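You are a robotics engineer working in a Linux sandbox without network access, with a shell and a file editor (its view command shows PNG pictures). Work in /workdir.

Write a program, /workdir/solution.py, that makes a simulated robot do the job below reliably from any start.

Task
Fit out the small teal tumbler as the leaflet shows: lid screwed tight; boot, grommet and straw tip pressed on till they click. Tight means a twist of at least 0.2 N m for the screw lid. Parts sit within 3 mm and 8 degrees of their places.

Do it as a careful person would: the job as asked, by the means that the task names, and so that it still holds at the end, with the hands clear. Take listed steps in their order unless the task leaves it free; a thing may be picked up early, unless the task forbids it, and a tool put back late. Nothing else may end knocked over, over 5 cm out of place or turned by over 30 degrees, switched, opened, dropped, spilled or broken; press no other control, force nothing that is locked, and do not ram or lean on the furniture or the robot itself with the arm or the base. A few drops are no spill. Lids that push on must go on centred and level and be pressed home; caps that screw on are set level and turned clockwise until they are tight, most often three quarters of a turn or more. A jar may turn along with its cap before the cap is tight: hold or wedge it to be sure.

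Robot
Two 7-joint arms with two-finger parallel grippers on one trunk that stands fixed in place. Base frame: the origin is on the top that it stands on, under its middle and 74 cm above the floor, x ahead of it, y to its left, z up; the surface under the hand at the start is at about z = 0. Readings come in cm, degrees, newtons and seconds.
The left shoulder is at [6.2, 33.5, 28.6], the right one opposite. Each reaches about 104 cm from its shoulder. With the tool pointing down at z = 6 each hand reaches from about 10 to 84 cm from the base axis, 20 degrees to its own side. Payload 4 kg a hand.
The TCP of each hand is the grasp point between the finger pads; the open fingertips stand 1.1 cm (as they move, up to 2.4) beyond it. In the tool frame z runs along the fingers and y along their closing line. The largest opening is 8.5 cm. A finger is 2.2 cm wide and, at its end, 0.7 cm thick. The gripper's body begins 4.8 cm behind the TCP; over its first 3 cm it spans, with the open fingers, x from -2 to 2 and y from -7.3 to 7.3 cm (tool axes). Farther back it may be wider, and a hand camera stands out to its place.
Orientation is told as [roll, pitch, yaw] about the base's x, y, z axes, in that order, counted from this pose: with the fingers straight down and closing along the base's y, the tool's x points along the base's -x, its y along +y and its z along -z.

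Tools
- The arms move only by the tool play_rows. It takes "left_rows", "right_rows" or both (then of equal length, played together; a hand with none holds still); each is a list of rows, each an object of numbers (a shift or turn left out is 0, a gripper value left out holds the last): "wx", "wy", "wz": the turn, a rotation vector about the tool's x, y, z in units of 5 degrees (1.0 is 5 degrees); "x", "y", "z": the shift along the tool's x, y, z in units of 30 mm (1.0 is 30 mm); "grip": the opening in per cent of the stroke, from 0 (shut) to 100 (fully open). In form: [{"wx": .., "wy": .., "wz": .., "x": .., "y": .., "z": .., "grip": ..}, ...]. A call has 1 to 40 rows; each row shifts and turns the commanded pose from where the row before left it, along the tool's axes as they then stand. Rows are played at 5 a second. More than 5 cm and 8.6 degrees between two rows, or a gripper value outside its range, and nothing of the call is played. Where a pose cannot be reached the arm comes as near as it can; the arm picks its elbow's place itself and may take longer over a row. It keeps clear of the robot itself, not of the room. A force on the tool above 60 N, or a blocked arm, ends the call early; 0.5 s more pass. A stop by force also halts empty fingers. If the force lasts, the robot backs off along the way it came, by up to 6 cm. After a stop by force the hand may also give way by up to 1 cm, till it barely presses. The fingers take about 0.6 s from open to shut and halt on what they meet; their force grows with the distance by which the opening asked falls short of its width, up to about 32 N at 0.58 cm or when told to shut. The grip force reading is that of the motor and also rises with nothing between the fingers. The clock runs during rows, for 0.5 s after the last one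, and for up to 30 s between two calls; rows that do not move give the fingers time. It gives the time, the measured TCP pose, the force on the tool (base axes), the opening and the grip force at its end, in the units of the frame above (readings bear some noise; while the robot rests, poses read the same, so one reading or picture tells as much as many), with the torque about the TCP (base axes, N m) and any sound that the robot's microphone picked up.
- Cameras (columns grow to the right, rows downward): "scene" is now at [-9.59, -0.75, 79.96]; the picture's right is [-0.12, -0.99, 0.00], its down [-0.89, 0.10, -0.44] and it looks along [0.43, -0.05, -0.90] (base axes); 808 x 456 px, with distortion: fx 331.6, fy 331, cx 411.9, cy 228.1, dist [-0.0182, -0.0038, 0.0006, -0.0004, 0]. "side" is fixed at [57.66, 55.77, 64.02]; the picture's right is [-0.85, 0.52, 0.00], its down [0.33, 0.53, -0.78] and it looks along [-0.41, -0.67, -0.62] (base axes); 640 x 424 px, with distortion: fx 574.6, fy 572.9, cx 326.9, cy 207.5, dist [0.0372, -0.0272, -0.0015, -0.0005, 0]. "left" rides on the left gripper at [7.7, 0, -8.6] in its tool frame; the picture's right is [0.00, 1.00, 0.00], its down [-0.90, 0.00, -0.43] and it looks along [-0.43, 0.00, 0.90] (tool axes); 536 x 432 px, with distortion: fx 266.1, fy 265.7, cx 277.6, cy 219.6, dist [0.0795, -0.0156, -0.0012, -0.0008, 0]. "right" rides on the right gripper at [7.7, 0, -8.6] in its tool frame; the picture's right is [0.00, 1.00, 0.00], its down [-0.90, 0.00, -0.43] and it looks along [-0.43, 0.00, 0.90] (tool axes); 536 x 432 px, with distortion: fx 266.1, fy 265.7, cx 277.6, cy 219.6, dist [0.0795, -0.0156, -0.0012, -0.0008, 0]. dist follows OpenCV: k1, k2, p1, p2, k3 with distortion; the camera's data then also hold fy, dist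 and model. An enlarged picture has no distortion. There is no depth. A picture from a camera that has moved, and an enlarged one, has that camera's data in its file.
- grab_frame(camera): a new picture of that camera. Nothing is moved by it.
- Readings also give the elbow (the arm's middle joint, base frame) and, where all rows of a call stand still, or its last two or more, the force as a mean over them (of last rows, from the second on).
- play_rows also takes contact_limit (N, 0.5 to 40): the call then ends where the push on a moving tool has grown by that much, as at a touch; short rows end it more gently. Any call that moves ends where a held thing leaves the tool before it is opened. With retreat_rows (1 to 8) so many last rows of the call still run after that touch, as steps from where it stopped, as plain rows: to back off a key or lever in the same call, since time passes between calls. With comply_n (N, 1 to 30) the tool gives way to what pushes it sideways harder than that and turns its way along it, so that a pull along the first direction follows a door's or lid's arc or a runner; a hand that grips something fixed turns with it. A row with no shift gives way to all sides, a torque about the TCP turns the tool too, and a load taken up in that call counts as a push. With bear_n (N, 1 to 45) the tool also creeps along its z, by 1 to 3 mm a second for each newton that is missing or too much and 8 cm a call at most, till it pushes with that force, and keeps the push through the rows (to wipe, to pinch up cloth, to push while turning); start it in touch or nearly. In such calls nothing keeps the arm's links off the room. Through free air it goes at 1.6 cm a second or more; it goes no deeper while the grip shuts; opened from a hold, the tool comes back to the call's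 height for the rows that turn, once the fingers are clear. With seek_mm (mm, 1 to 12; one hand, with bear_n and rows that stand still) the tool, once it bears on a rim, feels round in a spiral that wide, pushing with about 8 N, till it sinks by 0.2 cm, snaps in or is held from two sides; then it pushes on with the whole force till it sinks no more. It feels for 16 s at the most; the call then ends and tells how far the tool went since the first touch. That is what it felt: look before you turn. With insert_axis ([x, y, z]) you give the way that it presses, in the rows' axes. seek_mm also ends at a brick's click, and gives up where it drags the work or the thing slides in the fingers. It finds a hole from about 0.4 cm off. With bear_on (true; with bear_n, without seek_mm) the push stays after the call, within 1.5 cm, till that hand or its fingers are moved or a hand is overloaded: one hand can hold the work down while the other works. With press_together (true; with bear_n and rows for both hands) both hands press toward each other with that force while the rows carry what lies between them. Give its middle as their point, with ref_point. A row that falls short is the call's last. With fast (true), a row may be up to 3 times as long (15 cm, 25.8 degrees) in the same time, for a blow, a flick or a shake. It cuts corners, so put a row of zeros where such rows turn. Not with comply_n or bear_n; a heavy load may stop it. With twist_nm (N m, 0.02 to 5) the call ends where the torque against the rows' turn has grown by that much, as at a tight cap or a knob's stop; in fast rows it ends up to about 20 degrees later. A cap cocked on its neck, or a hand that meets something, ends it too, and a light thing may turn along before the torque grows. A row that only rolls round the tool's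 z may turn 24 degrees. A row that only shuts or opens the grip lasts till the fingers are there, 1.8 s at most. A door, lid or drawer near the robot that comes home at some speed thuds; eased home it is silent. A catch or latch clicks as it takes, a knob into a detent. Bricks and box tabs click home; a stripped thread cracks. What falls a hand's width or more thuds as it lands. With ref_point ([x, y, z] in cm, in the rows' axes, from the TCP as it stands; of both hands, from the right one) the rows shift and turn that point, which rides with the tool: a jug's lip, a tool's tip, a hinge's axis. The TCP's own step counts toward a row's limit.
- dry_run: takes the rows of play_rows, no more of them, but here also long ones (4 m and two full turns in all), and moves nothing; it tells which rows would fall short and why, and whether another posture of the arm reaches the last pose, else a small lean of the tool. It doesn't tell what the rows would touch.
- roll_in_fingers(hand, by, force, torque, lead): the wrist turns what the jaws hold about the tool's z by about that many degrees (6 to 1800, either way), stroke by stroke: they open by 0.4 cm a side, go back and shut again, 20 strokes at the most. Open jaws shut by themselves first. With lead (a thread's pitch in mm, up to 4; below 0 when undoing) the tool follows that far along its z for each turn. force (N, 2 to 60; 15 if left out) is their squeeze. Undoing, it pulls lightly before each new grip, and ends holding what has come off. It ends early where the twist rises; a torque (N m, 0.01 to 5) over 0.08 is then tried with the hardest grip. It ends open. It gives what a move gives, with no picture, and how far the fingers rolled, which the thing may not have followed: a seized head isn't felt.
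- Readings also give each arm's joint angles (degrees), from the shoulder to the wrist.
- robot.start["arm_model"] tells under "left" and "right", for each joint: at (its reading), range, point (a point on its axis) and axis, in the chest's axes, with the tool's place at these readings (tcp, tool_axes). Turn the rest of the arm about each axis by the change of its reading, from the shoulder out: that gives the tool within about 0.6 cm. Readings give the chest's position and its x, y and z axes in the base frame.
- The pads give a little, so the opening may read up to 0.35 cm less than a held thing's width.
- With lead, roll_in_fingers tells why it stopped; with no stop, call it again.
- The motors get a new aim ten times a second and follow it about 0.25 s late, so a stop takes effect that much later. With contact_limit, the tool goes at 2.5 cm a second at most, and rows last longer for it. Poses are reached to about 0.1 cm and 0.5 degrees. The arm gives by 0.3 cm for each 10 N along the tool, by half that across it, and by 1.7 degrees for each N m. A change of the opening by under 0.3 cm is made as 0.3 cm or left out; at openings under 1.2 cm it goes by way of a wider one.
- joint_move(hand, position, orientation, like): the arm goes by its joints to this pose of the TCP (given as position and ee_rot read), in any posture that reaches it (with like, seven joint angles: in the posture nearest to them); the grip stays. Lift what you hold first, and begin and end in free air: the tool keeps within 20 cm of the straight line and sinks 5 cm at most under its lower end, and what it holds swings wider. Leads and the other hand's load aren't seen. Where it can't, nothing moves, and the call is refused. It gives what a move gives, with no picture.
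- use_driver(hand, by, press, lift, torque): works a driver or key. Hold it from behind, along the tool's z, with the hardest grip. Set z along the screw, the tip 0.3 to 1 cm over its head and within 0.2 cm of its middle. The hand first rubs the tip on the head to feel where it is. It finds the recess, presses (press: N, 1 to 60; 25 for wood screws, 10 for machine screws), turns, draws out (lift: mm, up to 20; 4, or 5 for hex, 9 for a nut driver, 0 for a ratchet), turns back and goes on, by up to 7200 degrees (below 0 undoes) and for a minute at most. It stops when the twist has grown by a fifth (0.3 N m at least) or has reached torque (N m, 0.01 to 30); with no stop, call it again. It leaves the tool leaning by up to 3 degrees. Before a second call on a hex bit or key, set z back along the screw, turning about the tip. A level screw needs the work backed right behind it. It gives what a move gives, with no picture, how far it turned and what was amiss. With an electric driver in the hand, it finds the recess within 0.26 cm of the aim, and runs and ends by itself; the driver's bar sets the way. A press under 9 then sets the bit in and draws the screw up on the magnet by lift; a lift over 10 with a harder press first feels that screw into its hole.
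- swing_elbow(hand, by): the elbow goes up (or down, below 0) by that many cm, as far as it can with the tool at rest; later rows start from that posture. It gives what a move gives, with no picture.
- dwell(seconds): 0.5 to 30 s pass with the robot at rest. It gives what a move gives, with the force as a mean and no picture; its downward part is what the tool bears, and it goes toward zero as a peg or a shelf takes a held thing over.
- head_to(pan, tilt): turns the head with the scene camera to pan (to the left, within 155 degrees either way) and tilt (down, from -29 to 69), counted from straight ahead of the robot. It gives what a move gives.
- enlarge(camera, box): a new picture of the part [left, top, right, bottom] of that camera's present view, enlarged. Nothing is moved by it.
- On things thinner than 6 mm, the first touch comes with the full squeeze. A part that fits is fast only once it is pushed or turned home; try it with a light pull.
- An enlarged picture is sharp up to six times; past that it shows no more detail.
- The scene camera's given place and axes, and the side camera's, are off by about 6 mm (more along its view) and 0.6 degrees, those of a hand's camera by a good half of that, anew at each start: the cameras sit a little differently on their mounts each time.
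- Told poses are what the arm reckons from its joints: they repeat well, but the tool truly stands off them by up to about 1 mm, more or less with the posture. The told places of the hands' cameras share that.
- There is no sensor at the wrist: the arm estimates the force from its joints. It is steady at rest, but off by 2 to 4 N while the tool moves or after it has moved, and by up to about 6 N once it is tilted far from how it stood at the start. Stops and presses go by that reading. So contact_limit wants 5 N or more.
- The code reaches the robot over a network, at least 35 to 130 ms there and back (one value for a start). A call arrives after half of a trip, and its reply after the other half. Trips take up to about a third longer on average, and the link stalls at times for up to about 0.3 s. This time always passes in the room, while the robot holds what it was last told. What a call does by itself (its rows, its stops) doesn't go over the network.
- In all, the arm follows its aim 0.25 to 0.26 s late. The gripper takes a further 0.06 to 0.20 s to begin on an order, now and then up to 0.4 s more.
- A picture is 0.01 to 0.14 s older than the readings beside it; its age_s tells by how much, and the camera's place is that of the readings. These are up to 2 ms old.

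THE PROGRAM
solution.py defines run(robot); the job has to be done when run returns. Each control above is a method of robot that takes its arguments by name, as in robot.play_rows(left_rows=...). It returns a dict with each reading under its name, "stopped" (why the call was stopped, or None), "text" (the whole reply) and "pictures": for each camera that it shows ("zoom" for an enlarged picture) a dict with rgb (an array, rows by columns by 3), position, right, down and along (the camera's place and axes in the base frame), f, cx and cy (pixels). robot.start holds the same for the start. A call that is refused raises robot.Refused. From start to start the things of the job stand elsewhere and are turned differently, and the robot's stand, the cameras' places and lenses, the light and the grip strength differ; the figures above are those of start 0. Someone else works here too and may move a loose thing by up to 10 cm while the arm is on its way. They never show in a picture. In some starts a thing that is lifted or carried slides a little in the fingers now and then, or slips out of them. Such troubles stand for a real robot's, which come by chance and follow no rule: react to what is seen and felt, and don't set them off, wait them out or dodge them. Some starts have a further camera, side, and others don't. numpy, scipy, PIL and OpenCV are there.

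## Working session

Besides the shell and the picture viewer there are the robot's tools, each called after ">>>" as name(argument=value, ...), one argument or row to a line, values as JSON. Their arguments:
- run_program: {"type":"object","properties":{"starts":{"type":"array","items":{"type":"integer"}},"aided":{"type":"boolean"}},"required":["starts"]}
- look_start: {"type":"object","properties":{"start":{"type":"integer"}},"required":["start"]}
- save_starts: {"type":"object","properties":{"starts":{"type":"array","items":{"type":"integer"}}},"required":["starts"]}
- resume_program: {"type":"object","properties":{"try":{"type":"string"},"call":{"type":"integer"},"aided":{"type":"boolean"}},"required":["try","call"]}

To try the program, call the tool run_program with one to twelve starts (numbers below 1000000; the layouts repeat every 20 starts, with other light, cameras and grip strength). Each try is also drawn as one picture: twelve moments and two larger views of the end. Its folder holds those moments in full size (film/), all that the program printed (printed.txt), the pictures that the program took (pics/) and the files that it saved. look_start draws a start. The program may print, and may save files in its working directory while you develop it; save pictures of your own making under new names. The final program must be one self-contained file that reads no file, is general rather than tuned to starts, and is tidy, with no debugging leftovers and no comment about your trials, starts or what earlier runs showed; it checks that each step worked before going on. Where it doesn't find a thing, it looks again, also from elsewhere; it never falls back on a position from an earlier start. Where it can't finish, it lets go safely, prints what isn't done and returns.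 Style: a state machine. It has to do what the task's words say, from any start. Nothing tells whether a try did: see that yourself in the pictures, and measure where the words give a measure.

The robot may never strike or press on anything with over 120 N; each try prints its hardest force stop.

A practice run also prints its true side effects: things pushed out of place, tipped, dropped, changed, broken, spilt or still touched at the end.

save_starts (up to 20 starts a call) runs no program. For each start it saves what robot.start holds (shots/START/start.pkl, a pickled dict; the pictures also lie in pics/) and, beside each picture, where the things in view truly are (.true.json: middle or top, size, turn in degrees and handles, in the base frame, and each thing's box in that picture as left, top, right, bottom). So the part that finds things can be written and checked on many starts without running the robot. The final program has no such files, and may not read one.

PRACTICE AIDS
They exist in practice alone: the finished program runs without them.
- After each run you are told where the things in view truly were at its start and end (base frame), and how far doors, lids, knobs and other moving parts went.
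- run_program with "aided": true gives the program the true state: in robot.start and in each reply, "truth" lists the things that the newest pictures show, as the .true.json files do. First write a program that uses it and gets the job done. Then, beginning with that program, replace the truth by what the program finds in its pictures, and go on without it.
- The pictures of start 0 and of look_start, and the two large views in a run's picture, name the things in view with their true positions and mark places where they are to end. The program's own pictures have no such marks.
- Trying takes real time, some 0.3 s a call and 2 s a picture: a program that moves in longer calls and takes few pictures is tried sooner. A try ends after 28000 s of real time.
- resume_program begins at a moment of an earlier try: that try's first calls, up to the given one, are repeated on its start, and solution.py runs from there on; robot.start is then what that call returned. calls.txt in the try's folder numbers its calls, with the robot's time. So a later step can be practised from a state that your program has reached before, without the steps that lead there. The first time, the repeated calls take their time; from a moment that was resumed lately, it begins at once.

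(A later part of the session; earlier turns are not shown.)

```bash
cd /workdir && cat src/44_find.py && cat w/lg.sh w/zp.py w/vw.py w/st.py w/ed.py && ls runs | tail -15 && ls runs/058* | head -30
```

```text
# --------------------------------------------------------------------------- finding

def slide(view, thing, poses, allowed):
    """Slides the thing's outline, in each of the poses, over the view.

    allowed(points, pose) tells where its middle may be. Yields scores with the best poses."""
    likeness = view.likeness(thing.colour)
    size = thing.radius * view.scale(view.at_height(view.size / 2, BOARD_TOP))
    blur = np.clip(0.06 * size, 1.5, 7.)
    stride, border = int(blur + 0.5), int(1.6 * size) + 1
    layers = np.concatenate([np.maximum(0, 1 - view.edge_distance / (3 * blur)), likeness[None]], dtype=np.float32)
    layers = np.pad(layers, ((0, 0), (border, border), (border, border)))
    strides = np.array([1, layers.shape[2]])
    likely = (cv2.blur(likeness, (border, border)) > 0.02) & (view.edge_distance.min(0) < 0.8 * size)
    pixels = stride * np.argwhere(likely[::stride, ::stride])[:, ::-1]
    cells = (pixels // (0.15 * view.focal)) @ [1, 1000]
    sample = thing.skin[::len(thing.skin) // 60 + 1]

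    def gather(anchors, offsets, layer):
        offsets = np.clip(np.round(offsets), -border, border).astype(int) + border
        return layers.ravel()[(anchors @ strides)[:, None] + offsets @ strides + layer * layers[0].size]

    for pose in poses:
        centre = thing.middle(pose)
        spots = view.at_height(pixels, centre[2])
        free = allowed(spots, pose)
        for cell in np.unique(cells[free]):
            here = np.flatnonzero(free & (cells == cell))
            middle = spots[here].mean(0)
            placed = shift(*middle - centre) @ pose
            bodies, origin = moved(thing.bodies, placed), view.project(middle)
            _, outline, across, weight = view.outline(bodies, thing.radius / 5)
            some = slice(None, None, len(outline) // 50 + 1)
            edges = gather(pixels[here], outline[some] - origin, sector(across[some]))
            skin = carry(placed, sample)
            tint = gather(pixels[here], view.project(skin[in_sight(skin, view.eye, bodies)]) - origin, BINS)
            score = edges @ weight[some] / weight[some].sum() * (0.4 + 0.6 * tint.sum(1) / max(tint.shape[1], 1))
            yield score.max(), shift(*spots[here[np.argmax(score)]] - centre) @ pose


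def colouring(view, thing, pose, screens):
    """The share of the thing's visible surface that has its colour."""
    skin = carry(pose, thing.skin)
    skin = skin[view.shows(skin, moved(thing.bodies, pose) + screens)]
    return view.lookup(view.likeness(thing.colour), view.project(skin)).sum() / max(len(skin), 1)


def refit(thing, pose, views, slack, screens=(), tries=1000, enough=0.6):
    """Fits a thing near the pose, with slack in the base's axes.

    The fit's merit tells how well it matches; it is lower unless enough of the thing shows."""
    axes = shift(*thing.middle(pose))
    fit = Fit(thing.bodies, pose, views, axes, slack, screens).search(tries).polish()
    tint = np.mean([colouring(view, thing, fit.pose, fit.screens) for view in views])
    fit.merit = fit.score * (0.5 + 0.5 * tint) * min(1., fit.shown / enough)
    return fit


def find(thing, views, poses, allowed, slacks, screens=(), count=4):
    """The best few fits of a thing in the views, best first."""
    guesses = [(score, pose, view) for view in views for score, pose in slide(view, thing, poses, allowed)]
    kept = []
    for _, pose, view in sorted(guesses, key=lambda guess: -guess[0]):
        if len(kept) < count and not any(alike(thing, pose, other) for other, _ in kept):
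            kept.append((pose, view))
    fits = [refit(thing, pose, [view], slack, screens) for pose, view in kept for slack in slacks]
    return sorted(fits, key=worth, reverse=True)


def worth(fit):
    """Ranks the fits: a good one that explains many edges comes first."""
    return fit.merit * fit.support ** 0.5


def allot(choices):
    """From each list of (part, fit) one at most, so that they explain most and no two claim the same place."""
    def apart(chosen):
        cores = [part.core(fit.pose)[:2] for part, fit in chosen]
        return all(norm(a - b) > 2.5 for a, b in itertools.combinations(cores, 2))

    ways = ([choice for choice in way if choice] for way in itertools.product(*(c + [None] for c in choices)))
    return max(filter(apart, ways), key=lambda chosen: sum(worth(fit) for _, fit in chosen))


def aim_bow(handle, pose, view, screens):
    """The handle's pose, turned about its ring to where the view shows its bow; None if it shows none."""
    bow, screens = handle.bodies[1:], screens + moved(handle.bodies[:1], pose)
    skin, purple = np.concatenate([body.skin(0.3) for body in bow]), view.likeness('purple')

    def tint(turned):
        points = carry(turned, skin)
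        points = points[view.shows(points, screens + moved(bow, turned))]
        return view.lookup(purple, view.project(points)).sum() / (len(points) + 15)

    poses = sorted(pose @ turn('z', np.arange(0., 360., 6.)), key=tint)[-14:]
    fits = [Fit(bow, turned, [view], pose, (.03, .03, .03, .5, .5, 3.), screens).search(200).polish()
            for turned in poses]
    best = max(fits, key=lambda fit: fit.score * tint(fit.pose) * min(fit.shown, 0.5))
    return best.pose if best.score * tint(best.pose) > 0.2 and best.shown > 0.2 else None


def bow_fits(handle, pose, fit):
    """The handle's fit, if there is one, with its ring in that pose and its bow where the fit's view shows it."""
    pose = aim_bow(handle, pose, fit.views[0], fit.screens)
    return [] if pose is None else [refit(handle, pose, fit.views, (.1, .1, .1, 1., 1., 1.), fit.screens)]


def with_bow(part, fit):
    """The fit; for the handle, one with the bow where the view shows it."""
    return (bow_fits(part, fit.pose, fit) + [fit])[0] if part.name == 'handle' else fit


def alike(thing, a, b):
    apart = thing.middle(a) - thing.middle(b)
    close = norm(apart) < max(1.5, thing.radius / 2) and abs(apart[2]) < 1.2
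    turned = thing.period and abs(wrap(azimuth((inv(a) @ b)[:3, 0]), thing.period)) > 35
    return close and between(a[:3, 2], b[:3, 2]) < 22 and not turned


#!/bin/bash
# lg.sh RUN [from] [to] [v]: compact log
d=$(ls -d /workdir/runs/$1* | head -1)
python3 - "$d/log.txt" "${2:-0}" "${3:-99999}" "${4:-}" <<'P'
import sys,re
f,a,b,v=sys.argv[1],int(sys.argv[2]),int(sys.argv[3]),sys.argv[4]; n=0
for l in open(f):
    l=l.rstrip(); m=re.match(r'  (\d+) ',l)
    if m: n=int(m[1])
    if not a<=n<=b: continue
    if m and 'v' not in v:
        if 'enlarge' in l: print(' ',n,'look',l.split()[2]); continue
        if not re.search(r'heard|reach|stop|force|touch|twist|block|grip0\.0|left the',l.split(' w=')[-1]+l[:22]): continue
    if m and ' joint ' in l and 'j' not in v and l.rstrip()[-1].isdigit(): continue
    if l.startswith('   after') and re.match(r'   after (next|recover|survey|prepare)',l): continue
    if l.startswith('== next') or 'fit review' in l and 'r' not in v or 'fit calibrate' in l or 'fit register' in l: continue
    l=re.sub(r"stopped in row (\d+).*",r"STOP\1",l).replace("{'contact_limit':","{c"); l=re.sub(r" age \d+| Mz=\S+","",l); l=re.sub(r'\[ +','[',l); l=re.sub(r' +\]',']',l); l=re.sub(r'(?<=\S) +',' ',l).replace(', ',',').replace("'",'')
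    print(l[:260])
P
"""zp.py cols W RUN from to [skip scene]: zoom pictures of a try by call number"""
import sys, glob, json, cv2, numpy as np
cols, W, run, a, b = int(sys.argv[1]), int(sys.argv[2]), sys.argv[3], int(sys.argv[4]), int(sys.argv[5])
d = sorted(glob.glob(f'/workdir/runs/{run}*'))[0]
calls = [int(l.split()[0]) for l in open(d + '/calls.txt') if 'enlarge' in l]
pics = sorted(glob.glob(d + '/pics/*_zoom.png'), key=lambda f: int(f.split('/')[-1].split('_')[0]))
ims = []
for c, p in zip(calls, pics):
    if not a <= c <= b: continue
    j = json.load(open(p[:-3] + 'json'))
    if len(sys.argv) > 6 and j['position'][2] > 42: continue
    im = cv2.imread(p); H = int(W * .8); s = min(W / im.shape[1], H / im.shape[0]); im = cv2.resize(im, None, fx=s, fy=s, interpolation=cv2.INTER_AREA)
    o = np.zeros((H, W, 3), np.uint8); o[:im.shape[0], :im.shape[1]] = im[:H, :W]
    cv2.putText(o, f"{c} {np.round(j['position']).astype(int).tolist()}", (3, 14), 0, .45, (0, 0, 255), 1); ims.append(o)
while len(ims) % cols: ims.append(np.zeros_like(ims[0]))
cv2.imwrite('/workdir/w/m.png', np.vstack([np.hstack(ims[i:i + cols]) for i in range(0, len(ims), cols)])); print(len(ims))
import glob,pickle,sys,os,json,cv2,numpy as np
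for _f in sorted(glob.glob('/workdir/src/[0-6]*.py')): exec(compile(open(_f).read(),_f,'exec'))
np.set_printoptions(precision=2,suppress=True,linewidth=200)
NAME=dict(boot='silicone boot',tumbler='small teal tumbler',handle='ring handle',seal='seal ring',lid='screw lid',grommet='straw grommet',straw='drinking straw',daisy='daisy topper',tip='straw tip')
def rundir(r): return sorted(glob.glob(f'/workdir/runs/{r}*'))[0]
def load(r,n):
    d=rundir(r); ids=sorted(int(x[-8:-4]) for x in glob.glob(d+'/view_*.pkl'))
    pics=sorted(glob.glob(d+'/pics/*_zoom.png'),key=lambda s:int(os.path.basename(s).split('_')[0]))
    D=pickle.load(open(f'{d}/view_{n:04d}.pkl','rb')); rgb=cv2.imread(pics[ids.index(n)-len(ids)])[...,::-1]
    scr=[b for p,o,h in D['tools'].values() for b in moved(finger_blocks(o),p)] if D['camera'][2,3]<70 else []
    v=View(dict(rgb=rgb,f=D['f'],cx=D['middle'][0],cy=D['middle'][1]),D['camera'],D['cast'],scr); v.im=rgb[...,::-1].copy(); v.k=0
    room=Room()
    for i,t in enumerate(room.fixtures+room.parts): t.pose=D['poses'][t.name+str(i)*(t.name=='board')]
    for p in room.parts: p.fitted=p.name in D.get('fitted',())
    return v,room,D
def draw(v,bodies,screens=()):
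    P,px,_,w=v.outline(bodies,5/v.scale(bodies[0].pose[:3,3])); s=v.shows(P,list(screens))
    for q in px[s]: cv2.circle(v.im,(int(round(q[0])),int(round(q[1]))),1,((0,0,255),(0,255,0),(255,80,0),(0,220,255))[v.k%4],-1)
    v.k+=1
def show(vs,cols=3,W=480):
    ims=[getattr(v,'im',v) for v in vs]; ims=[cv2.resize(i,(W,int(i.shape[0]*W/i.shape[1])),interpolation=cv2.INTER_AREA) for i in ims]
    H=max(i.shape[0] for i in ims); ims=[np.pad(i,((0,H-i.shape[0]),(0,0),(0,0))) for i in ims]
    while len(ims)%cols: ims.append(ims[0]*0)
    cv2.imwrite('/workdir/w/m.png',np.vstack([np.hstack(ims[k:k+cols]) for k in range(0,len(ims),cols)]))
def err(part,pose,D):
    t=D['truth'].get(NAME[part.name])
    return f"{part.name} err {part.middle(pose)-t['centre']} tilt {between(pose[:3,2],UP):.0f}/{t['tilt']}" if t else f'{part.name} {part.middle(pose)}'
import glob,pickle,io,time,sys,numpy as np
for _f in sorted(glob.glob('/workdir/src/[0-7]*.py')): exec(compile(open(_f).read(),_f,'exec'))
np.set_printoptions(legacy="1.25",precision=2,suppress=True,linewidth=200)
def state(r,n):
    f=sorted(glob.glob(f'/workdir/runs/{r}*/state_{n:04d}_*.pkl'),key=__import__('os').path.getmtime)[-1]
    start={f'{s}_{k}':[0,0,0] for s in SIDES for k in('position','ee_rot')}
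    job=Job(SimpleNamespace(start=start)); objs=[job, job.link, job.room, *job.arms, *job.room.fixtures, *job.room.parts]
    class U(pickle.Unpickler):
        def persistent_load(self,k):
            if isinstance(k,int): return objs[k]
            return globals()[k[1]] if k[0]=='c' else State[k[1]] if k[0]=='s' else job.room.parts[k[1]].grasps[min(k[2],len(job.room.parts[k[1]].grasps)-1)]
    for o,d in zip(objs,U(open(f,'rb')).load()[1]): vars(o).update(d)
    return job
def put(arm,q):
    T=forward(arm.side,q)[2]; R=arm.link.readings; s=arm.side
    R[s+'_joint angles']=q; R[s+'_position']=T[:3,3]; R[s+'_ee_rot']=Rotation.from_matrix((T@HANG)[:3,:3]).as_euler('xyz',degrees=True); arm.aim=T
def sub(f,a,b,c=1):
    f='/workdir/'+f if '/' in f else [x for x in __import__('glob').glob(f'/workdir/src/{f}*')][0]
    s=open(f).read(); assert s.count(a)>=1,('MISSING',f,a); assert c==0 or s.count(a)==1,('MANY',f,a); open(f,'w').write(s.replace(a,b))
def cut(f,a,b,new):
    import glob; f=glob.glob(f'/workdir/src/{f}*')[0]; s=open(f).read(); i=s.index(a); j=s.index(b,i) if b else len(s); open(f,'w').write(s[:i]+new+s[j:])
057_start619
057_start623
057_start628
057_start631
057_start635
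058_start640
058_start642
058_start644
058_start647
058_start648
058_start651
058_start652
058_start654
058_start655
058_start657
runs/058_start640:
calls.txt
film
film.png
fit_0009.jpg
fit_0011.jpg
fit_0013.jpg
fit_0016.jpg
fit_0018.jpg
fit_0020.jpg
fit_0023.jpg
fit_0024.jpg
fit_0025.jpg
fit_0026.jpg
fit_0027.jpg
fit_0032.jpg
fit_0036.jpg
fit_0039.jpg
fit_0044.jpg
fit_0050.jpg
fit_0062.jpg
fit_0064.jpg
fit_0090.jpg
fit_0094.jpg
fit_0098.jpg
fit_0107.jpg
fit_0109.jpg
fit_0125.jpg
fit_0135.jpg
fit_0138.jpg
```

```bash
cd /workdir && cat src/42_things.py && cat src/60_plans.py
```

```text
# --------------------------------------------------------------------------- the things of the job

BOARD_TOP = 1.8


class Thing:
    """Something to look for, in a frame whose z points up when it stands as it should.

    colour is that of the first body. rests lists the ways it may lie, as (tilt, roll). It looks the
    same after a turn of period degrees about z; None means that it is round."""

    def __init__(self, name, colour, bodies, solids, rests=((0, 0),), period=None, stand=None):
        self.name, self.colour, self.bodies, self.shell = name, colour, bodies, solids
        self.rests, self.period = rests, period
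        self.stand = stand              # its height when it sits in its holder on a board
        self.hull = np.concatenate([body.outline(eye, 0.3)[:, :3] for body in bodies for eye in 99 * np.eye(3)])
        self.centre = (self.hull.min(0) + self.hull.max(0)) / 2
        self.radius = norm(self.hull - self.centre, axis=1).max()
        self.skin = bodies[0].skin(self.radius / 12 if colour == 'dark' else min(self.radius / 6, 0.4))
        self.pose = None

    def middle(self, pose=None):
        return carry(self.pose if pose is None else pose, self.centre[None])[0]

    def heights(self, pose):
        return carry(pose, self.hull)[:, 2]

    def solids(self):
        return moved(self.shell, self.pose)

    def figure(self):
        return moved(self.bodies, self.pose)

    def attitudes(self, rests, step=14.):
        """Its orientations in those rests, turned every way about the vertical."""
        for tilt, roll in rests:
            sweep = 360 * abs(np.sin(np.radians(tilt))) if self.period is None else 360
            span = self.period if self.period and tilt % 180 == 0 else 360
            for heading in np.linspace(0, span, max(1, round(sweep * span / 360 / step)), endpoint=False):
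                yield turn('z', heading) @ turn('y', tilt) @ turn('z', roll)


def figures(things):
    return [body for thing in things for body in thing.figure()]


class Grasp:
    """Ways to take a part across its axis.

    The fingertips go reach cm past the axis point at the given height, or past a point that lies ahead
    of it along the pads, or aside from it along the closing line. The tool comes down the axis, or leans
    by one of the tilts about its closing line. With the tilts among fits, it can put the part in its place.
    From a grasp that flattens the part, the other hand cannot take it over."""

    def __init__(self, width, height, reach, tilts, fits=(), spins=range(0, 360, 15), ahead=0., aside=0.,
                 margin=1.6, cost=0., flattens=False):
        self.width, self.opening = width, min(width + margin, STROKE)
        self.by_wall, self.flattens = aside > 0, flattens
        choices = spins, sorted({sign * tilt for tilt in tilts for sign in (1, -1)}), sorted({-ahead, 0., ahead})
        spin_angle, tilt, ahead = (values.ravel() for values in np.meshgrid(*choices))
        self.tools = (turn('z', spin_angle) @ shift(0, aside, height) @ turn('y', tilt) @ HANG
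                      @ shift(ahead, 0, reach - fingertip(width)))
        self.fits = np.isin(np.abs(tilt), fits)
        self.costs = cost + self.fits * (tilt / 25) ** 2 + 3 * np.abs(ahead)


class Part(Thing):
    """A thing that goes onto the tumbler, with its origin at the height seat."""

    def __init__(self, *description, seat, grasps, click=None, slant=0., reversible=False, soft=False, **more):
        super().__init__(*description, **more)
        self.seat, self.grasps = seat, grasps
        self.click = click              # for a push fit: the radius at which to press on its top
        self.slant = slant              # at which it is hooked over the neck
        self.reversible = reversible    # may it go on either way up?
        self.soft = soft                # does it squash in the grip ...
        self.delicate = soft and click is None      # ... and can it do without a hard one?
        self.top = self.hull[:, 2].max()
        self.flip = shift(z=self.top) @ turn('x', 180)
        self.foot = np.zeros(3)         # the point of the table under its lower end, when last known
        self.fitted = False
        self.troubles = 0
        self.balls = np.concatenate([cover(solid) for solid in self.shell])

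    def mark(self, pose):
        self.foot = pose[:3, 3] * (1, 1, 0)

    def core(self, pose):
        """The middle of its main body."""
        return (pose @ self.shell[0].pose)[:3, 3]

    def ways_up(self):
        """The changes of its frame that leave it looking the same and fit to go on."""
        return [np.eye(4)] + [self.flip] * self.reversible

    def in_holder(self):
        level = self.stand and abs(self.pose[2, 2]) > 0.98
        return bool(level) and abs(self.middle()[2] - self.centre[2] - self.stand) < 0.4


def cover(solid):
    """Balls that roughly fill a cylinder."""
    radius, half = solid.half
    size = min(radius, half)
    ring = spin(np.tile([radius - size, 0.], (10, 1)), np.arange(10) * np.pi / 5)[:10 if radius > half else 1]
    levels = np.linspace(size - half, half - size, int((half - size) / size * 1.5) + 1 + (half > size))
    centres = carry(solid.pose, np.concatenate([ring + level * UP for level in levels]))
    return np.column_stack([centres, np.full(len(centres), size)])


def lying(*tilts):
    return [(tilt, 0) for tilt in tilts]


def make_parts():
    """The parts in the leaflet's order."""
    across_ring = (-30, -15, 0, 15, 30, 150, 165, 180, 195, 210)
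    across_petals = range(0, 360, 60)
    flange = functools.partial(Grasp, 2.1, flattens=True)
    petal = Lathe((0, .09), (.47, .09), (.62, .24), (.62, .86), (.47, 1.01), (0, 1.01))
    petals = [petal.moved(turn('z', angle) @ shift(1.32)) for angle in across_petals]
    hub = Lathe((.57, 0), (.84, 0), (.9, .06), (.9, 1.04), (.84, 1.1), (.57, 1.1), (.45, .98), (.45, .12))
    return [
        Part('boot', 'purple',
             [Lathe((0, 0), (3.15, 0), (3.27, .12), (3.27, 2.55), (3.07, 2.55), (2.95, 2.43), (2.95, .4), (0, .4))],
             [rod(3.25, 0, 2.6)], rests=lying(0, 180, 25, 90), seat=0., soft=True,
             grasps=[Grasp(6.4, 1.5, .6, (0, 20, 180), fits=(0, 20)), Grasp(6.4, 1.3, .6, (90,), cost=1)]),
        Part('tumbler', 'teal',
             [Lathe((0, 0), (2.7, 0), (2.9, .2), (2.9, 10.6), (0, 10.6)),
              Lathe((2.25, 10.6), (2.56, 10.6), (2.56, 12.58), (2.44, 12.7), (2.25, 12.7))],
             [rod(2.88, 0, 10.7), rod(2.58, 10.7, 12.7)], rests=lying(90, 0, 180), seat=.4, click=2.2,
             grasps=[Grasp(5.15, 11.7, .8, (0,), fits=(0,), margin=2.2), Grasp(5.7, 1.2, .8, (180,), margin=2.)]
             + [Grasp(5.7, height, reach, (70, 90, 110), cost=abs(height - 6) / 2 + (1 - reach))
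                for height in (3, 4.5, 6, 7.5) for reach in (1., .5)]),
        Part('handle', 'purple',
             [Lathe((2.74, 0), (3.12, 0), (3.12, .68), (2.64, .68), (2.64, .1))]
             + tube(.39, (3.1, 0, .34), (4.8, 0, .34), (5.47, 0, -.3), (5.47, 0, -4.15), (4.69, 0, -5.75)),
             [rod(3.12, 0, .65), rod(.4, -5.9, .7, 5.4), rod(.7, -.05, .7, 4.1)],
             rests=[(180, 0), (-37, 0), (90, 60), (90, -60)], period=360, stand=8.6, seat=11.1, slant=8.,
             grasps=[Grasp(6.2, .33, .65, (0, 20, 40, 160, 180), fits=(0, 20), spins=across_ring, margin=1.5),
                     Grasp(6.2, .33, .15, range(0, 181, 15), margin=1.3, cost=1),
                     Grasp(.7, .33, .15, (0, 20, 40, 140, 160, 180), aside=2.8, cost=4)]),
        Part('seal', 'white',
             [Lathe((1.79, 0), (2., 0), (2.15, .15), (2.15, .62), (2.59, .62), (2.59, .85), (1.79, .85))],
             [rod(2.58, 0, .85)], rests=lying(0, 180, 25, 155), stand=2.52, seat=12.5,
             grasps=[Grasp(1.1, .6, .22, (0, 15, 30), fits=(0, 15), aside=2., margin=1.4),
                     Grasp(1.1, .45, .25, (150, 165, 180), aside=2., margin=1.4)]),
        Part('lid', 'purple',
             [Lathe((2.62, 0), (2.98, 0), (2.98, 1.78), (2.86, 1.9), (.81, 1.9), (.71, 1.8), (.71, 1.5), (2.62, 1.5))],
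             [rod(2.95, 0, 1.9)], rests=lying(0, 30, 180, 150, 90), seat=11.9,
             grasps=[Grasp(5.85, 1.1, .5, (0, 15, 30, 60, 90, 120, 150, 180), fits=(0, 15, 30)),
                     Grasp(5.85, 1.3, .2, (0, 15, 30), fits=(0, 15, 30), cost=1)]),
        Part('grommet', 'white',
             [Lathe((.43, 0), (.54, 0), (.64, .1), (.64, .61), (1.1, .61), (1.1, 1.43), (1., 1.53), (.63, 1.53),
                    (.43, 1.33))],
             [rod(1.08, .6, 1.53), rod(.63, 0, .6)], rests=lying(0, 51, 180, 90, 130), stand=1.2, seat=13.2,
             click=.85, soft=True,
             grasps=[flange(1.1, .35, (0, 15), fits=(0, 15), ahead=.45, margin=1.4),
                     flange(1.1, .1, (0, 15, 30), fits=(0, 15, 30), ahead=.45, margin=1.2, cost=2.5),
                     Grasp(1.25, .3, .25, (150, 165, 180), ahead=.4, margin=1.4),
                     flange(1.05, .35, range(45, 181, 15), ahead=.55, margin=1.2, cost=1)]),
        Part('straw', 'pink',
             [Lathe((.29, 0), (.33, 0), (.4, .07), (.4, 17.73), (.33, 17.8), (.29, 17.8))],
             [rod(.4, 0, 17.8)], rests=lying(90, 78), stand=.2, seat=1.2,
             grasps=[Grasp(.8, 16.3, .9, (0,), fits=(0,), margin=1.8), Grasp(.8, 1.5, .9, (180,), margin=1.8)]
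             + [Grasp(.8, height, .25, (70, 90, 110), cost=abs(height - 11) / 6)
                for height in (1.3, 3, 5, 8, 11, 13, 16.5)]),
        Part('daisy', 'white',
             petals + [hub],
             [rod(1.85, 0, 1.1)], rests=[(0, 0), (25, 0), (25, 30), (50, 30), (90, 30)], period=60, stand=2.6,
             seat=14.7, reversible=True, soft=True,
             grasps=[Grasp(3.5, .55, .6, (0, 20), fits=(0, 20), spins=across_petals),
                     Grasp(3.5, .55, .35, (0, 20, 45, 90), fits=(0, 20), spins=across_petals, cost=.7),
                     Grasp(3.5, .55, .2, (20, 35, 50), fits=(20, 35), spins=across_petals, ahead=.6, cost=2)]),
        Part('tip', 'yellow',
             [Lathe((.42, 0), (.65, 0), (.65, 1.), (.52, 2.62), (.27, 2.62), (.27, 1.), (.42, 1.))],
             [rod(.65, 0, 2.62)], rests=lying(0, 90, 180), stand=2.6, seat=18., click=0., soft=True,
             grasps=[Grasp(1.27, 1.3, .5, (0, 20), fits=(0, 20)),
                     Grasp(1.2, 1.8, .25, (0,), fits=(0,), cost=1),
                     Grasp(1.3, .1, .45, (90,)), Grasp(1.3, .5, .3, (120, 135, 160, 180)),
                     Grasp(1.25, 1.2, .3, range(45, 136, 15), ahead=.6, margin=1.2, cost=2)]),
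    ]


def make_fixtures():
    """The things that stay where they are: two boards, the handle's post and the leaflet."""
    boards = [Thing('board', 'dark', [Block(width / 2, 11., BOARD_TOP / 2).moved(shift(z=BOARD_TOP / 2))],
                    [Solid(shift(z=BOARD_TOP / 2), (width / 2, 11., BOARD_TOP / 2))], period=180)
              for width in (19., 18.)]
    post = Thing('post', 'wood', [drum(2.9, 0, 6.8), drum(2.3, 6.8, 7.3)], [rod(2.9, 0, 7.3)])
    sheet = turn('y', 32.) @ shift(z=15.5)
    leaflet = Thing('leaflet', 'white', [Block(14.85, 21., .1).moved(sheet @ shift(z=.8) @ turn('y', -90))],
                    [Solid(sheet @ shift(5.), (5., 21., 15.5))], period=360)
    return boards, post, leaflet


# --------------------------------------------------------------------------- planning

SPINS = np.arange(0., 360., 15.)
HANDLE_HEADING = 235.       # toward the robot, where it keeps out of a steadying hand's way
HOVER = 4.5                 # the height from which a part is lined up
REGRIP_COST = 12.           # of putting a part down to take it anew
SWEEP = 6.                  # by which a part is pushed out of a corner
STROKE_ANGLE = 240.         # of one turn of the wrist on the lid


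def tightness(gap, least, wanted):
    """A cost that grows as a gap shrinks from wanted to least, and forbids less."""
    return np.where(gap < least, np.inf, 3 * np.maximum(0, (wanted - gap) / (wanted - least)) ** 2)


def best_way(arm, runs, costs, solids, travel=1 / 300):
    """The cheapest of some runs of tool poses: its index, first joints and cost."""
    index = np.flatnonzero(np.isfinite(costs))
    if not len(index):
        return None, None, np.inf
    joints, cost = arm.postures(runs[index], solids)
    cost = cost + costs[index] + travel * np.abs(joints - arm.joints).max(1)
    best = np.argmin(cost)
    return index[best], joints[best], cost[best]


def best_arm(arms, runs, costs, solids, purpose, **options):
    """The arm that does best with one of the runs, that run's index and its first joints."""
    ways = [(arm, *best_way(arm, runs, costs, solids, **options)) for arm in arms]
    arm, index, joints, cost = min(ways, key=lambda way: way[3])
    if not np.isfinite(cost):
        raise Trouble(f'no hand can {purpose}')
    return arm, index, joints


def plan_look(room, arms, point, heights, part=None):
    """The arm, joints and tool pose for a look down on a point, with the part in plain view."""
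    solids = room.solids()
    leans = np.concatenate([np.eye(4)[None], turn('z', SPINS[::3]) @ turn('y', 25)])
    tools = shift(*point) @ pairs(pairs(leans, shift(z=heights)), turn('z', SPINS[::2])) @ HANG
    costs = tightness(gap_to_solids(place_balls(tools, hand_balls(STROKE)), solids + room.trunk()), 1.5, 4.)
    costs += between(tools[:, :3, 2], -UP) / 15 + norm(tools[:, :3, 3] - point, axis=1) / 4
    if part:
        marks = carry(part.pose, part.hull[::len(part.hull) // 25])
        sights = (tools @ arms[0].mount)[:, None, :3, 3] - marks
        along = np.linspace(0.03, 0.9, 24)[:, None, None]
        rays = marks + along[..., None] * sights
        hidden = sum(np.any(solid.distance(rays) < along, 0) for solid in room.solids([part]) + room.trunk()
                     if solid.distance(point) < 18) > 0
        plain = in_sight(carry(inv(tools), marks).reshape(-1, 3), arms[0].mount[:3, 3], finger_blocks(STROKE))
        costs += 12 * (hidden | ~plain.reshape(sights.shape[:2])).mean(1)
        if part.name == 'straw' and part is not room.placed:        # seen end-on, it shows neither height nor lean
            costs += 6 * np.maximum(0, 1 - np.abs(wrap(between(sights.mean(1), part.pose[:3, 2]), 180.)) / 30)
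    arm, index, joints = best_arm(arms, tools[:, None], costs, solids, 'look there')
    return arm, joints, tools[index]


def headings(room, part):
    """The turns about the vertical at which the part may go on, and their costs."""
    if part.name == 'handle':
        return SPINS, (wrap(SPINS - HANDLE_HEADING) / 45) ** 2
    if part.name == 'daisy':
        return azimuth(room.named['handle'].pose[:3, 0]) + SPINS[::4], np.zeros(6)
    return SPINS, np.zeros(len(SPINS))


def socket(room, part):
    """The pose of the part's place, and the height above it at which the part enters."""
    if part.name == 'boot':
        return shift(*room.free_spot(4.5, [part])), 0.5
    place = shift(*room.named['boot'].pose[:3, 3]) @ shift(z=part.seat)
    return place, max(other.heights(other.pose).max() for other in room.fitted()) - place[2, 3]


def plan_place(room, arm, part, grasp, hold, place, entry):
    """How an arm that holds the part so can put it on: hovering pose, joints and cost."""
    solids = room.solids(room.fitted() + [part])
    spins, costs = headings(room, part)
    seated = place @ turn('z', spins)
    runs = shift(z=[entry + HOVER, 0.]) @ (seated @ inv(hold))[:, None]
    gap = gap_to_solids(place_balls(runs, hand_balls(grasp.opening)), solids + room.trunk()).min(1)
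    if part.name == 'handle':
        gap = np.minimum(gap, gap_to_solids(place_balls(seated, part.balls), solids))
    if part.click is not None:          # the pads must not land before it is in
        cup = [solid for other in room.fitted() for solid in other.solids()]
        costs = costs + tightness(gap_to_solids(place_balls(runs[:, 1], hand_balls(grasp.width)), cup), -0.13, 0.1)
    index, joints, cost = best_way(arm, runs, costs + tightness(gap, 0.3, 2.), solids)
    return (None, None, cost) if index is None else (runs[index, 0], joints, cost)


def ways_to_take(room, arms, part):
    """Every free way to take the part where it lies, cheapest first."""
    neighbours = room.stack() if room.placed else [part]
    cup = [solid for other in room.stack() if other is not part for solid in other.solids()]
    if part.name == 'handle' and part.in_holder():
        neighbours.append(room.post)
    solids = room.solids(neighbours)
    near = [solid for solid in solids + room.trunk() if solid.distance(part.middle()) < 40]
    surface = np.column_stack([part.hull, np.zeros(len(part.hull))])[::len(part.hull) // 150 + 1]
    ways = []
    for pose in (part.pose @ flip for flip in part.ways_up()):
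        for grasp in part.grasps:
            lean = between((pose @ grasp.tools)[:, :3, 2], -UP)
            index = np.flatnonzero(lean < 62)
            if not len(index):
                continue
            grips, wide = grasp.tools[index], hand_balls(grasp.opening)
            back = fingertip(grasp.opening) + 1.5 - carry(inv(grips), surface[:, :3])[..., 2].min(1)
            runs = (pose @ grips)[:, None] @ shift(z=-np.outer(back, [1, .5, .2, 0]))
            gap = np.minimum(gap_to_solids(place_balls(runs, wide), near).min(1),
                             gap_to_solids(place_balls(runs[:, -1], hand_balls(grasp.width)), near))
            costs = grasp.costs[index] + 6 * ~grasp.fits[index] + (lean[index] / 30) ** 2 + tightness(gap, 0.05, 1.)
            if cup:
                wanted = 0.1 if room.placed else 1.5
                costs += 8 * np.maximum(0, wanted - gap_to_solids(place_balls(runs, wide), cup).min(1))
            costs[gap_to_balls(place_balls(grips, wide), surface) < 0.1] = np.inf
            free = np.flatnonzero(np.isfinite(costs))
            for arm in arms if len(free) else ():
                joints, cost = arm.postures(runs[free][:, ::3], solids)
                cost = cost + costs[free] + np.abs(joints - arm.joints).max(1) / 300
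                ways += [SimpleNamespace(arm=arm, grasp=grasp, pose=pose, grip=grips[k], fits=grasp.fits[index[k]],
                                         start=runs[k, 0], joints=q, cost=c)
                         for k, q, c in zip(free, joints, cost) if c < 40]
    return sorted(ways, key=lambda way: way.cost)


def plan_pick(room, arms, part, doubts):
    """The best way to take the part so that it can go on, at once or by a change of hands.

    doubts lists the ways that have failed."""
    place, entry = socket(room, part)
    best, least = None, np.inf
    for way in ways_to_take(room, arms, part)[:120]:
        if way.cost >= least - 0.3:
            break
        hold = inv(way.grip)
        cost = way.cost + 3 * sum(norm(way.start - other.start) < 1.5 for other in doubts)
        if way.fits:
            cost += min(plan_place(room, way.arm, part, way.grasp, hold, place, entry)[2], REGRIP_COST + 6)
        elif best is None or best.fits or cost + 1 < best.cost:
            takes = ways_to_take_over(room, way.arm, part, way.grasp, hold)
            cost += min([take.cost for take in takes] + [REGRIP_COST])
        else:
            continue
        if cost < least:
            best, least = way, cost
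    return best


def plan_sweep(room, arms, part):
    """How shut fingertips can sweep the part to a freer place: the arm, its joints and the tool's poses."""
    solids, middle, hull = room.solids([part]), part.middle(), carry(part.pose, part.hull)
    ways = (turn('z', azimuth(part.pose[:3, 2]) + SPINS[::2]) @ shift(1.))[:, :3, 3]
    ends = middle * (1, 1, 0) + SWEEP * ways
    costs = room.crowding(ends, part.radius + 3, [part]) + norm(ends - room.middle(), axis=1) / 10
    for share in (0.3, 0.6, 1.):
        swept = shift(*(share * SWEEP * ways + 0.3 * UP).T) @ part.pose
        costs[gap_to_solids(place_balls(swept, part.balls), solids) < 0] = np.inf
    tools = pairs(pairs(turn('z', SPINS[::3]), turn('y', [0., 20., 40.])), turn('z', SPINS[::3])) @ HANG
    balls = place_balls(tools, hand_balls(0.))
    tools = shift(z=hull[:, 2].min() + 0.2 - np.min(balls[..., 2] - balls[..., 3], 1)) @ tools
    tools[:, :2, 3] = middle[:2] - fingertip(0.) * tools[:, :2, 2]
    runs = []
    for way in ways:
        behind = np.min((hull - middle) @ way) - 1.8
        path = np.outer(behind + (SWEEP + 1) * np.array([0, 0, .5, 1, 1]), way) + np.outer([3, 0, 0, 0, 3], UP)
        runs.append(shift(*path.T) @ tools[:, None])
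    runs = np.concatenate(runs)
    costs = np.repeat(costs, len(tools)) + between(runs[:, 0, :3, 2], -UP) / 15
    costs += tightness(gap_to_solids(place_balls(runs, hand_balls(0.)), solids + room.trunk()).min(1), 0.05, 1.)
    arm, index, joints = best_arm(arms, runs, costs, solids, 'get at it')
    return arm, joints, runs[index]


def ways_to_take_over(room, giver, part, held_by, hold):
    """The grasps by which the other hand can take the part from the giver and put it on."""
    place, entry = socket(room, part)
    hands = [place_balls(inv(hold), hand_balls(opening)) for opening in (held_by.width, held_by.opening)]
    ways = []
    for flip in () if held_by.flattens else part.ways_up():
        for grasp in (grasp for grasp in part.grasps if grasp.fits.any()):
            grips = grasp.tools[grasp.fits]
            runs = (flip @ grips)[:, None] @ shift(z=[-3., -1.5, 0.])
            shut = place_balls(flip @ grips, hand_balls(grasp.width))
            gap = np.min([gap_to_balls(place_balls(runs, hand_balls(grasp.opening)), hands[0]).min(1),
                          gap_to_balls(shut, hands[0]), gap_to_balls(shut, hands[1])], 0)
            costs = grasp.costs[grasp.fits] + tightness(gap, 0.05, 0.8)
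            ways += [SimpleNamespace(grasp=grasp, flip=flip, grip=grip, cost=cost)
                     for grip, cost in zip(grips, costs) if np.isfinite(cost)]
    ways = sorted(ways, key=lambda way: way.cost)[:12]
    for way in ways:
        way.cost += plan_place(room, giver.other, part, way.grasp, inv(way.grip), place, entry)[2]
    return sorted((way for way in ways if np.isfinite(way.cost)), key=lambda way: way.cost)


def plan_meeting(room, giver, standoff):
    """Where two hands can meet over the table, and how the second one takes the part."""
    taker, part, solids = giver.other, giver.part, room.solids()
    chance = np.random.default_rng(2)
    poses = shift(*chance.uniform((27, -12, 14), (40, 12, 32), (5000, 3)).T)
    poses[:, :3, :3] = Rotation.from_quat(chance.normal(size=(5000, 4))).as_matrix()
    poses = poses @ shift(*-part.centre)
    plans = []
    for way in ways_to_take_over(room, giver, part, giver.grasp, giver.hold)[:6]:
        runs = {giver: poses[:, None] @ inv(giver.hold) @ shift(z=[0., -6.]),
                taker: poses[:, None] @ way.flip @ way.grip @ shift(z=[-standoff, 0.])}
        likely = np.flatnonzero(np.all([(run[:, 0, 2, 2] < 0.2) & (run[:, 0, 1, 2] * SIDES[arm.side] < 0.1)
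                                        for arm, run in runs.items()], 0))
        cost = way.cost + poses[likely, 2, 3] / 15 + between(runs[taker][likely, 0, :3, 2], -UP) / 60
        joints = {}
        for arm, run in runs.items():
            joints[arm], more = arm.postures(run[likely], solids)
            cost = cost + more + np.abs(joints[arm] - arm.joints).max(1) / 300
        for k in np.argsort(cost)[:20]:
            hands = [place_balls(runs[giver][likely[k]], giver.tool_balls()),
                     place_balls(runs[taker][likely[k]], hand_balls(STROKE))]
            links = [link_balls(arm.side, joints[arm][k]) for arm in runs]
            gap = min(*(gap_to_solids(hand, solids + room.trunk()).min() for hand in hands),
                      gap_to_balls(*links) - 2, *(gap_to_balls(hands[i], links[1 - i]).min() - 2 for i in (0, 1)))
            plans.append(SimpleNamespace(way=way, cost=cost[k] + tightness(gap, 2., 5.),
                                         poses={arm: runs[arm][likely[k], 0] for arm in runs},
                                         joints={arm: joints[arm][k] for arm in runs}))
    plan = min(plans, key=lambda plan: plan.cost, default=None)
    return plan if plan and np.isfinite(plan.cost) else None


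def plan_lay(room, arm):
    """How the held part can be put down at a free place, as upright as it will rest: joints and tool poses."""
    part, solids = arm.part, room.solids()
    tools = pairs(turn('z', SPINS), turn('y', np.arange(-60., 61., 6.))) @ HANG
    held = carry(tools @ arm.hold, part.hull[::len(part.hull) // 300 + 1])
    hands = place_balls(tools, hand_balls(arm.grasp.opening))
    bottom = held[..., 2].min(1)
    lowest = np.minimum(bottom, np.min(hands[..., 2] - hands[..., 3], 1) - 0.15)
    tilt = between((tools @ arm.hold)[:, :3, 2], UP)
    unrest = np.min([np.abs(tilt - abs(rest)) for rest, _ in part.rests], 0)
    costs = 6 * (bottom - lowest) + unrest / 5 + tilt / 20 + between(tools[:, :3, 2], -UP) / 40
    spot = room.free_spot(min(part.radius, 6.) + 5, [], (30., 10. * SIDES[arm.side]))
    tools = shift(*(spot - np.column_stack([held[..., :2].mean(1), lowest])).T) @ tools
    runs = shift(z=[4., -0.2]) @ tools[:, None]
    gap = gap_to_solids(place_balls(shift(z=2.) @ tools, arm.tool_balls()), solids + room.trunk())
    index, joints, _ = best_way(arm, runs, costs + tightness(gap, 0.5, 2.), solids)
    if index is None:
        raise Trouble('there is no place to put it down')
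    return joints, runs[index]


def lid_grips(room, sweep):
    """Runs of tool poses that come down on the lid and turn it clockwise, and their gaps."""
    lid = room.named['lid']
    grips = shift(*lid.pose[:3, 3]) @ turn('z', SPINS) @ shift(z=0.6 + fingertip(lid.grasps[0].width)) @ HANG
    runs = grips[:, None] @ np.concatenate([shift(z=[-3.5]), turn('z', np.linspace(0, sweep, int(sweep / 40) + 2))])
    solids = room.solids(room.fitted() + [lid]) + room.trunk()
    return runs, gap_to_solids(place_balls(runs, hand_balls(lid.grasps[0].opening)), solids).min(1)


def plan_turn(room, arms, sweep):
    """The arm, joints and tool pose from which the lid can be turned that far."""
    runs, gap = lid_grips(room, sweep)
    arm, index, joints = best_arm(arms, runs, tightness(gap, 0.5, 2.), room.solids(room.fitted()), 'turn it')
    return arm, joints, runs[index, 0]


def plan_tightening(room, arms, sweep):
    """One hand round the tumbler's body and the other on its lid, clear of each other."""
    lid, handle = room.named['lid'], room.named['handle']
    solids = room.solids(room.fitted() + [lid])
    clasps = pairs(shift(z=[5.5, 7., 8.5]), turn('z', np.arange(-110., 111., 10.)))
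    clasps = pairs(clasps, turn('y', [55., 62., 70., 80.]))
    clasps = shift(*room.named['boot'].pose[:3, 3]) @ pairs(clasps, turn('z', [0., 180.])) @ HANG @ shift(z=-0.9)
    clasps = clasps[:, None] @ shift(z=[-7., -3.5, 0.])
    hands = place_balls(clasps, hand_balls(7.8))
    costs = tightness(gap_to_solids(hands, solids + room.trunk() + handle.solids()[1:]).min(1), 0.6, 2.5)
    costs += tightness(gap_to_solids(hands[:, -1], [solid for part in (room.named['boot'], handle, lid)
                                                    for solid in part.solids()]), 0.3, 1.)
    free = np.flatnonzero(np.isfinite(costs))
    twists, gap = lid_grips(room, sweep)
    turning = place_balls(twists, hand_balls(lid.grasps[0].opening))
    plans = []
    for holder in arms if len(free) else ():
        joints, cost = holder.postures(clasps[free], solids)
        twist_joints, twist_cost = holder.other.postures(twists, solids)
        links = link_balls(holder.other.side, twist_joints)
        for k in np.argsort(cost + costs[free])[:25]:
            body = np.concatenate([hands[free[k], -1], link_balls(holder.side, joints[k])])
            between_arms = np.minimum(gap_to_balls(turning, body).min(1), gap_to_balls(links, body) - 2)
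            total = cost[k] + costs[free[k]] + twist_cost + tightness(gap, 0.5, 2.) + tightness(between_arms, 0.8, 3.)
            j = np.argmin(total)
            plans.append(SimpleNamespace(holder=holder, clasp=clasps[free[k]], clasp_joints=joints[k],
                                         twist=twists[j], twist_joints=twist_joints[j], cost=total[j]))
    plan = min(plans, key=lambda plan: plan.cost, default=None)
    return plan if plan and np.isfinite(plan.cost) else None
```

```bash
cd /workdir && w/lg.sh 058_start644 100 175 | cut -c1-220 && python3 w/zp.py 4 400 058_start644 105 135 && cp w/m.png w/a.png
```

```text
!! FORCED DROP handle [24.23 -10.68 19.12]
  104 l grip0.0 t=176.8 p=[24.23,-10.68,19.11] r=[-0.1,0.0,-75.3] F=[-2.1,-0.9,0.7] w=0.0 T[23.6,-11.5,9.7]/21 T[24.2,-10.8,6.8]/0
   after line_up cpu 0.4: handle at [23.91 -11.99 14.97] err [0.31 -0.49 5.27] tilt 0.1/21
!! handle: it slipped out of the fingers
== recover handle [104]
  105 l grip0.0 t=177.6 p=[24.23,-10.68,19.11] r=[-0.1,0.0,-75.3] F=[-2.1,-0.8,0.7] w=0.0 T[23.6,-11.5,9.7]/21 T[24.2,-10.8,6.8]/0
== survey handle [107]
  113 look scene
     fit <genexpr>:board score 0.96 shown 1.00 step [0.08 -0.16 -0.01] [-0. 0.07 0.12]
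     fit <genexpr>:board score 0.88 shown 0.89 step [-0.08 0.06 0.] [-0.02 0.03 0.15]
  114 look left
  115 look right
  116 look scene
  117 look scene
     survey 0.77 seal at [23.83 15.26 2.22] err [0.33 0.16 -0.68] tilt 1.1/0
     survey 0.74 grommet at [25.37 -19.6 1.91] err [-0.33 0.3 1.11] tilt 0.0/0
     fit settled:seal score 0.80 shown 1.00 step [-0. -0. 0.] [0. -0. 0.]
     fit settled:seal score 0.82 shown 1.00 step [0. -0. -0.] [-0. 0. -0.]
     fit settled:grommet score 0.73 shown 1.00 step [0.01 -0. 0.] [0. 0. -0.]
     survey 0.76 lid at [32.69 -20.05 0.94] err [0.89 -0.35 -1.46] tilt 22.7/33
     fit settled:lid score 0.74 shown 1.00 step [-0.03 0. -0.] [-1.11 0.54 -0.29]
     fit settled:lid score 0.80 shown 0.98 step [-0.01 -0.02 -0.] [-1.45 -0.14 -0.03]
     survey 0.71 straw at [35.1 -33.75 9.02] err [0.2 0.05 -0.08] tilt 0.8/0
     fit settled:straw score 0.78 shown 0.90 step [0.07 -0.05 0.] [-0. 0. -0.]
     survey 0.83 tip at [24.31 -35.78 3.91] err [0.31 0.02 0.01] tilt 0.0/0
     fit settled:tip score 0.87 shown 1.00 step [-0. 0. -0.] [0. 0. 0.]
     fit settled:tip score 0.87 shown 1.00 step [-0. 0. -0.] [0. 0. 0.]
     survey 0.48 daisy at [12.76 -50.48 1.76] err [-10.84 -20.18 -1.44] tilt 95.5/0
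     fit settled:daisy score 0.35 shown 1.00 step [-0.11 -0.01 -0.] [0. 0. -0.06]
== check handle [117]
  123 look right
     fit cup_shift score 0.69 shown 0.82 step [-0.14 0.07 0.] [0.02 0.02 0.]
     fit <genexpr>:handle score 0.33 shown 0.68 step [0.01 -0.01 0.08] [0.36 0.22 10.07]
     fit <genexpr>:handle score 0.39 shown 0.73 step [-0.29 -0.03 0.31] [4.86 2.91 -2.97]
     look_on_cup handle: none
!! handle: it is not seen in its place
   after check cpu 7.5: handle at [25.31 -11.64 8.51] err [1.71 -0.14 -1.19] tilt 0.0/21
== check handle [123]
  126 look right
     fit cup_shift score 0.68 shown 0.84 step [-0.01 -0. 0.01] [0.03 0.01 0.]
     fit <genexpr>:handle score 0.31 shown 0.73 step [0.02 -0.02 0.56] [0.15 0.49 9.07]
     fit <genexpr>:handle score 0.44 shown 0.73 step [-0.5 0.07 0.15] [5.22 6.38 0.88]
     look_on_cup handle: none
!! handle: it is not seen in its place
   after check cpu 7.1: handle: none
== survey handle [126]
  132 look scene
     fit <genexpr>:board score 0.95 shown 1.00 step [0.04 -0.18 -0.01] [-0. 0.05 -0.03]
     fit <genexpr>:board score 0.89 shown 0.87 step [-0.19 0.08 -0.] [-0.01 0.03 0.12]
  133 look left
  134 look right
  135 look scene
  136 look scene
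     survey 0.63 lid at [32.58 -20.11 1.] err [0.78 -0.41 -1.4] tilt 0.0/33
     fit settled:lid score 0.65 shown 1.00 step [-0.01 -0. -0.] [0. 0. 0.]
     fit settled:lid score 0.65 shown 0.90 step [0. -0. 0.] [0. -0. 0.]
     survey 0.76 seal at [23.78 15.27 2.21] err [0.28 0.17 -0.69] tilt 1.0/0
     survey 0.68 grommet at [25.22 -19.59 1.94] err [-0.48 0.31 1.14] tilt 0.0/0
     fit settled:seal score 0.78 shown 1.00 step [-0. -0. 0.] [0. -0. 0.]
     fit settled:seal score 0.78 shown 1.00 step [-0. -0. -0.] [-0. 0. -0.]
     fit settled:grommet score 0.68 shown 1.00 step [0.01 -0.01 0.] [0. 0. -0.]
     survey 0.74 straw at [35.07 -33.84 9.01] err [0.17 -0.04 -0.09] tilt 0.6/0
     fit settled:straw score 0.75 shown 0.90 step [-0.05 0.03 -0.] [-0. 0. 0.]
     survey 0.62 daisy at [23.59 -30.08 2.43] err [-0.01 0.22 -0.77] tilt 0.0/0
     fit settled:daisy score 0.64 shown 1.00 step [0. 0. 0.] [0. 0. 0.1]
     fit settled:daisy score 0.63 shown 1.00 step [0.01 0. -0.] [0. 0. 0.13]
     survey 0.73 tip at [24.05 -35.57 3.12] err [0.05 0.23 -0.78] tilt 2.7/0
     fit settled:tip score 0.73 shown 1.00 step [-0.03 -0.02 0.] [0. -0. 0.]
     fit settled:tip score 0.73 shown 1.00 step [-0.02 -0.02 -0.] [0. -0. 0.]
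     survey 0.45 handle at [33.62 -19.42 2.51] err [10.02 -7.92 -7.19] tilt 36.1/21
     fit settled:handle score 0.53 shown 1.00 step [-0. -0.02 0.] [-0.36 0.13 0.]
     fit settled:handle score 0.50 shown 0.95 step [-0.01 0.04 -0.] [-0.26 -0.05 -0.49]
== inspect handle [136]
  140 look right
     fit look_for:handle score 0.17 shown 1.00 step [-0.3 0.18 0.01] [0.05 -0.02 3.38]
     look_for 0.32 handle at [30.75 -19.77 5.23] err [7.15 -8.27 -4.47] tilt 170.8/21
     fit look_for:handle score 0.17 shown 1.00 step [-0.3 0.18 0.01] [0.05 -0.02 3.38]
     look_for 0.36 handle at [30.81 -19.56 5.23] err [7.21 -8.06 -4.47] tilt 168.4/21
   after inspect cpu 37.9: handle: none
!! handle: it is not where it was seen
== recover handle [140]
== survey handle [142]
  147 look scene
     fit <genexpr>:board score 0.96 shown 1.00 step [0.01 -0.15 -0.01] [0. 0.07 -0.05]
     fit <genexpr>:board score 0.88 shown 0.90 step [0.04 0.03 0.01] [-0.02 0.03 0.11]
  148 look left
  149 look right
  150 look scene
  151 look scene
     survey 0.77 seal at [23.77 15.28 2.2] err [0.27 0.18 -0.7] tilt 1.0/0
     survey 0.66 grommet at [25.17 -19.57 1.93] err [-0.53 0.33 1.13] tilt 2.1/0
     fit settled:seal score 0.79 shown 1.00 step [-0. -0. 0.] [0. -0. 0.]
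     fit settled:seal score 0.82 shown 1.00 step [-0. -0. -0.] [-0. 0. -0.]
     fit settled:grommet score 0.66 shown 1.00 step [0.03 -0.01 0.] [-0. 0. -0.]
     survey 0.77 lid at [31.6 -19.64 2.67] err [-0.2 0.06 0.27] tilt 23.8/33
     fit settled:lid score 0.78 shown 1.00 step [-0.02 0.01 -0.] [-1.08 0.36 -0.2]
     fit settled:lid score 0.80 shown 0.98 step [0.01 -0.01 -0.] [-1.43 -0.31 0.08]
     survey 0.72 straw at [34.96 -33.81 9.05] err [0.06 -0.01 -0.05] tilt 0.2/0
     fit settled:straw score 0.78 shown 0.90 step [0. -0. -0.] [-0. 0. -0.]
     survey 0.63 daisy at [23.61 -30.08 2.4] err [0.01 0.22 -0.8] tilt 3.6/0
     fit settled:daisy score 0.63 shown 1.00 step [0. -0. 0.] [0. 0. 0.07]
     fit settled:daisy score 0.62 shown 1.00 step [0.01 0. 0.] [0. 0. 0.02]
     survey 0.74 tip at [24.05 -35.6 3.12] err [0.05 0.2 -0.78] tilt 0.0/0
     fit settled:tip score 0.78 shown 1.00 step [-0. 0. -0.] [0. -0. 0.]
     fit settled:tip score 0.78 shown 1.00 step [0. -0. -0.] [0. 0. 0.]
== search handle [151]
  157 look right
     fit bow_fits:handle score 0.51 shown 0.22 step [-0.08 -0.09 -0.07] [0.75 -0.88 0.16]
     fit bow_fits:handle score 0.38 shown 0.67 step [0.02 -0.01 0.02] [-0.09 0.22 0.13]
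     look_for 0.37 handle at [28.49 -5.61 0.64] err [4.89 5.89 -9.06] tilt 37.0/21
  167 look left
     fit bow_fits:handle score 0.38 shown 0.11 step [0.01 -0.02 0.01] [0.06 -0.24 0.01]
     fit bow_fits:handle score 0.30 shown 0.22 step [-0.01 0.02 -0.01] [-0.05 0.07 -0.23]
     look_for 0.35 handle at [27.11 -18.01 2.2] err [3.51 -6.51 -7.5] tilt 90.0/21
  175 look right
     fit bow_fits:handle score 0.30 shown 0.69 step [-0.02 -0.05 0.02] [0.09 -0.16 -0.32]
     fit bow_fits:handle score 0.34 shown 0.94 step [0.01 -0.06 0.01] [-0.34 -0.1 0.08]
     look_for 0.30 handle at [36.09 -17.83 6.21] err [12.49 -6.33 -3.49] tilt 103.3/21
12
```

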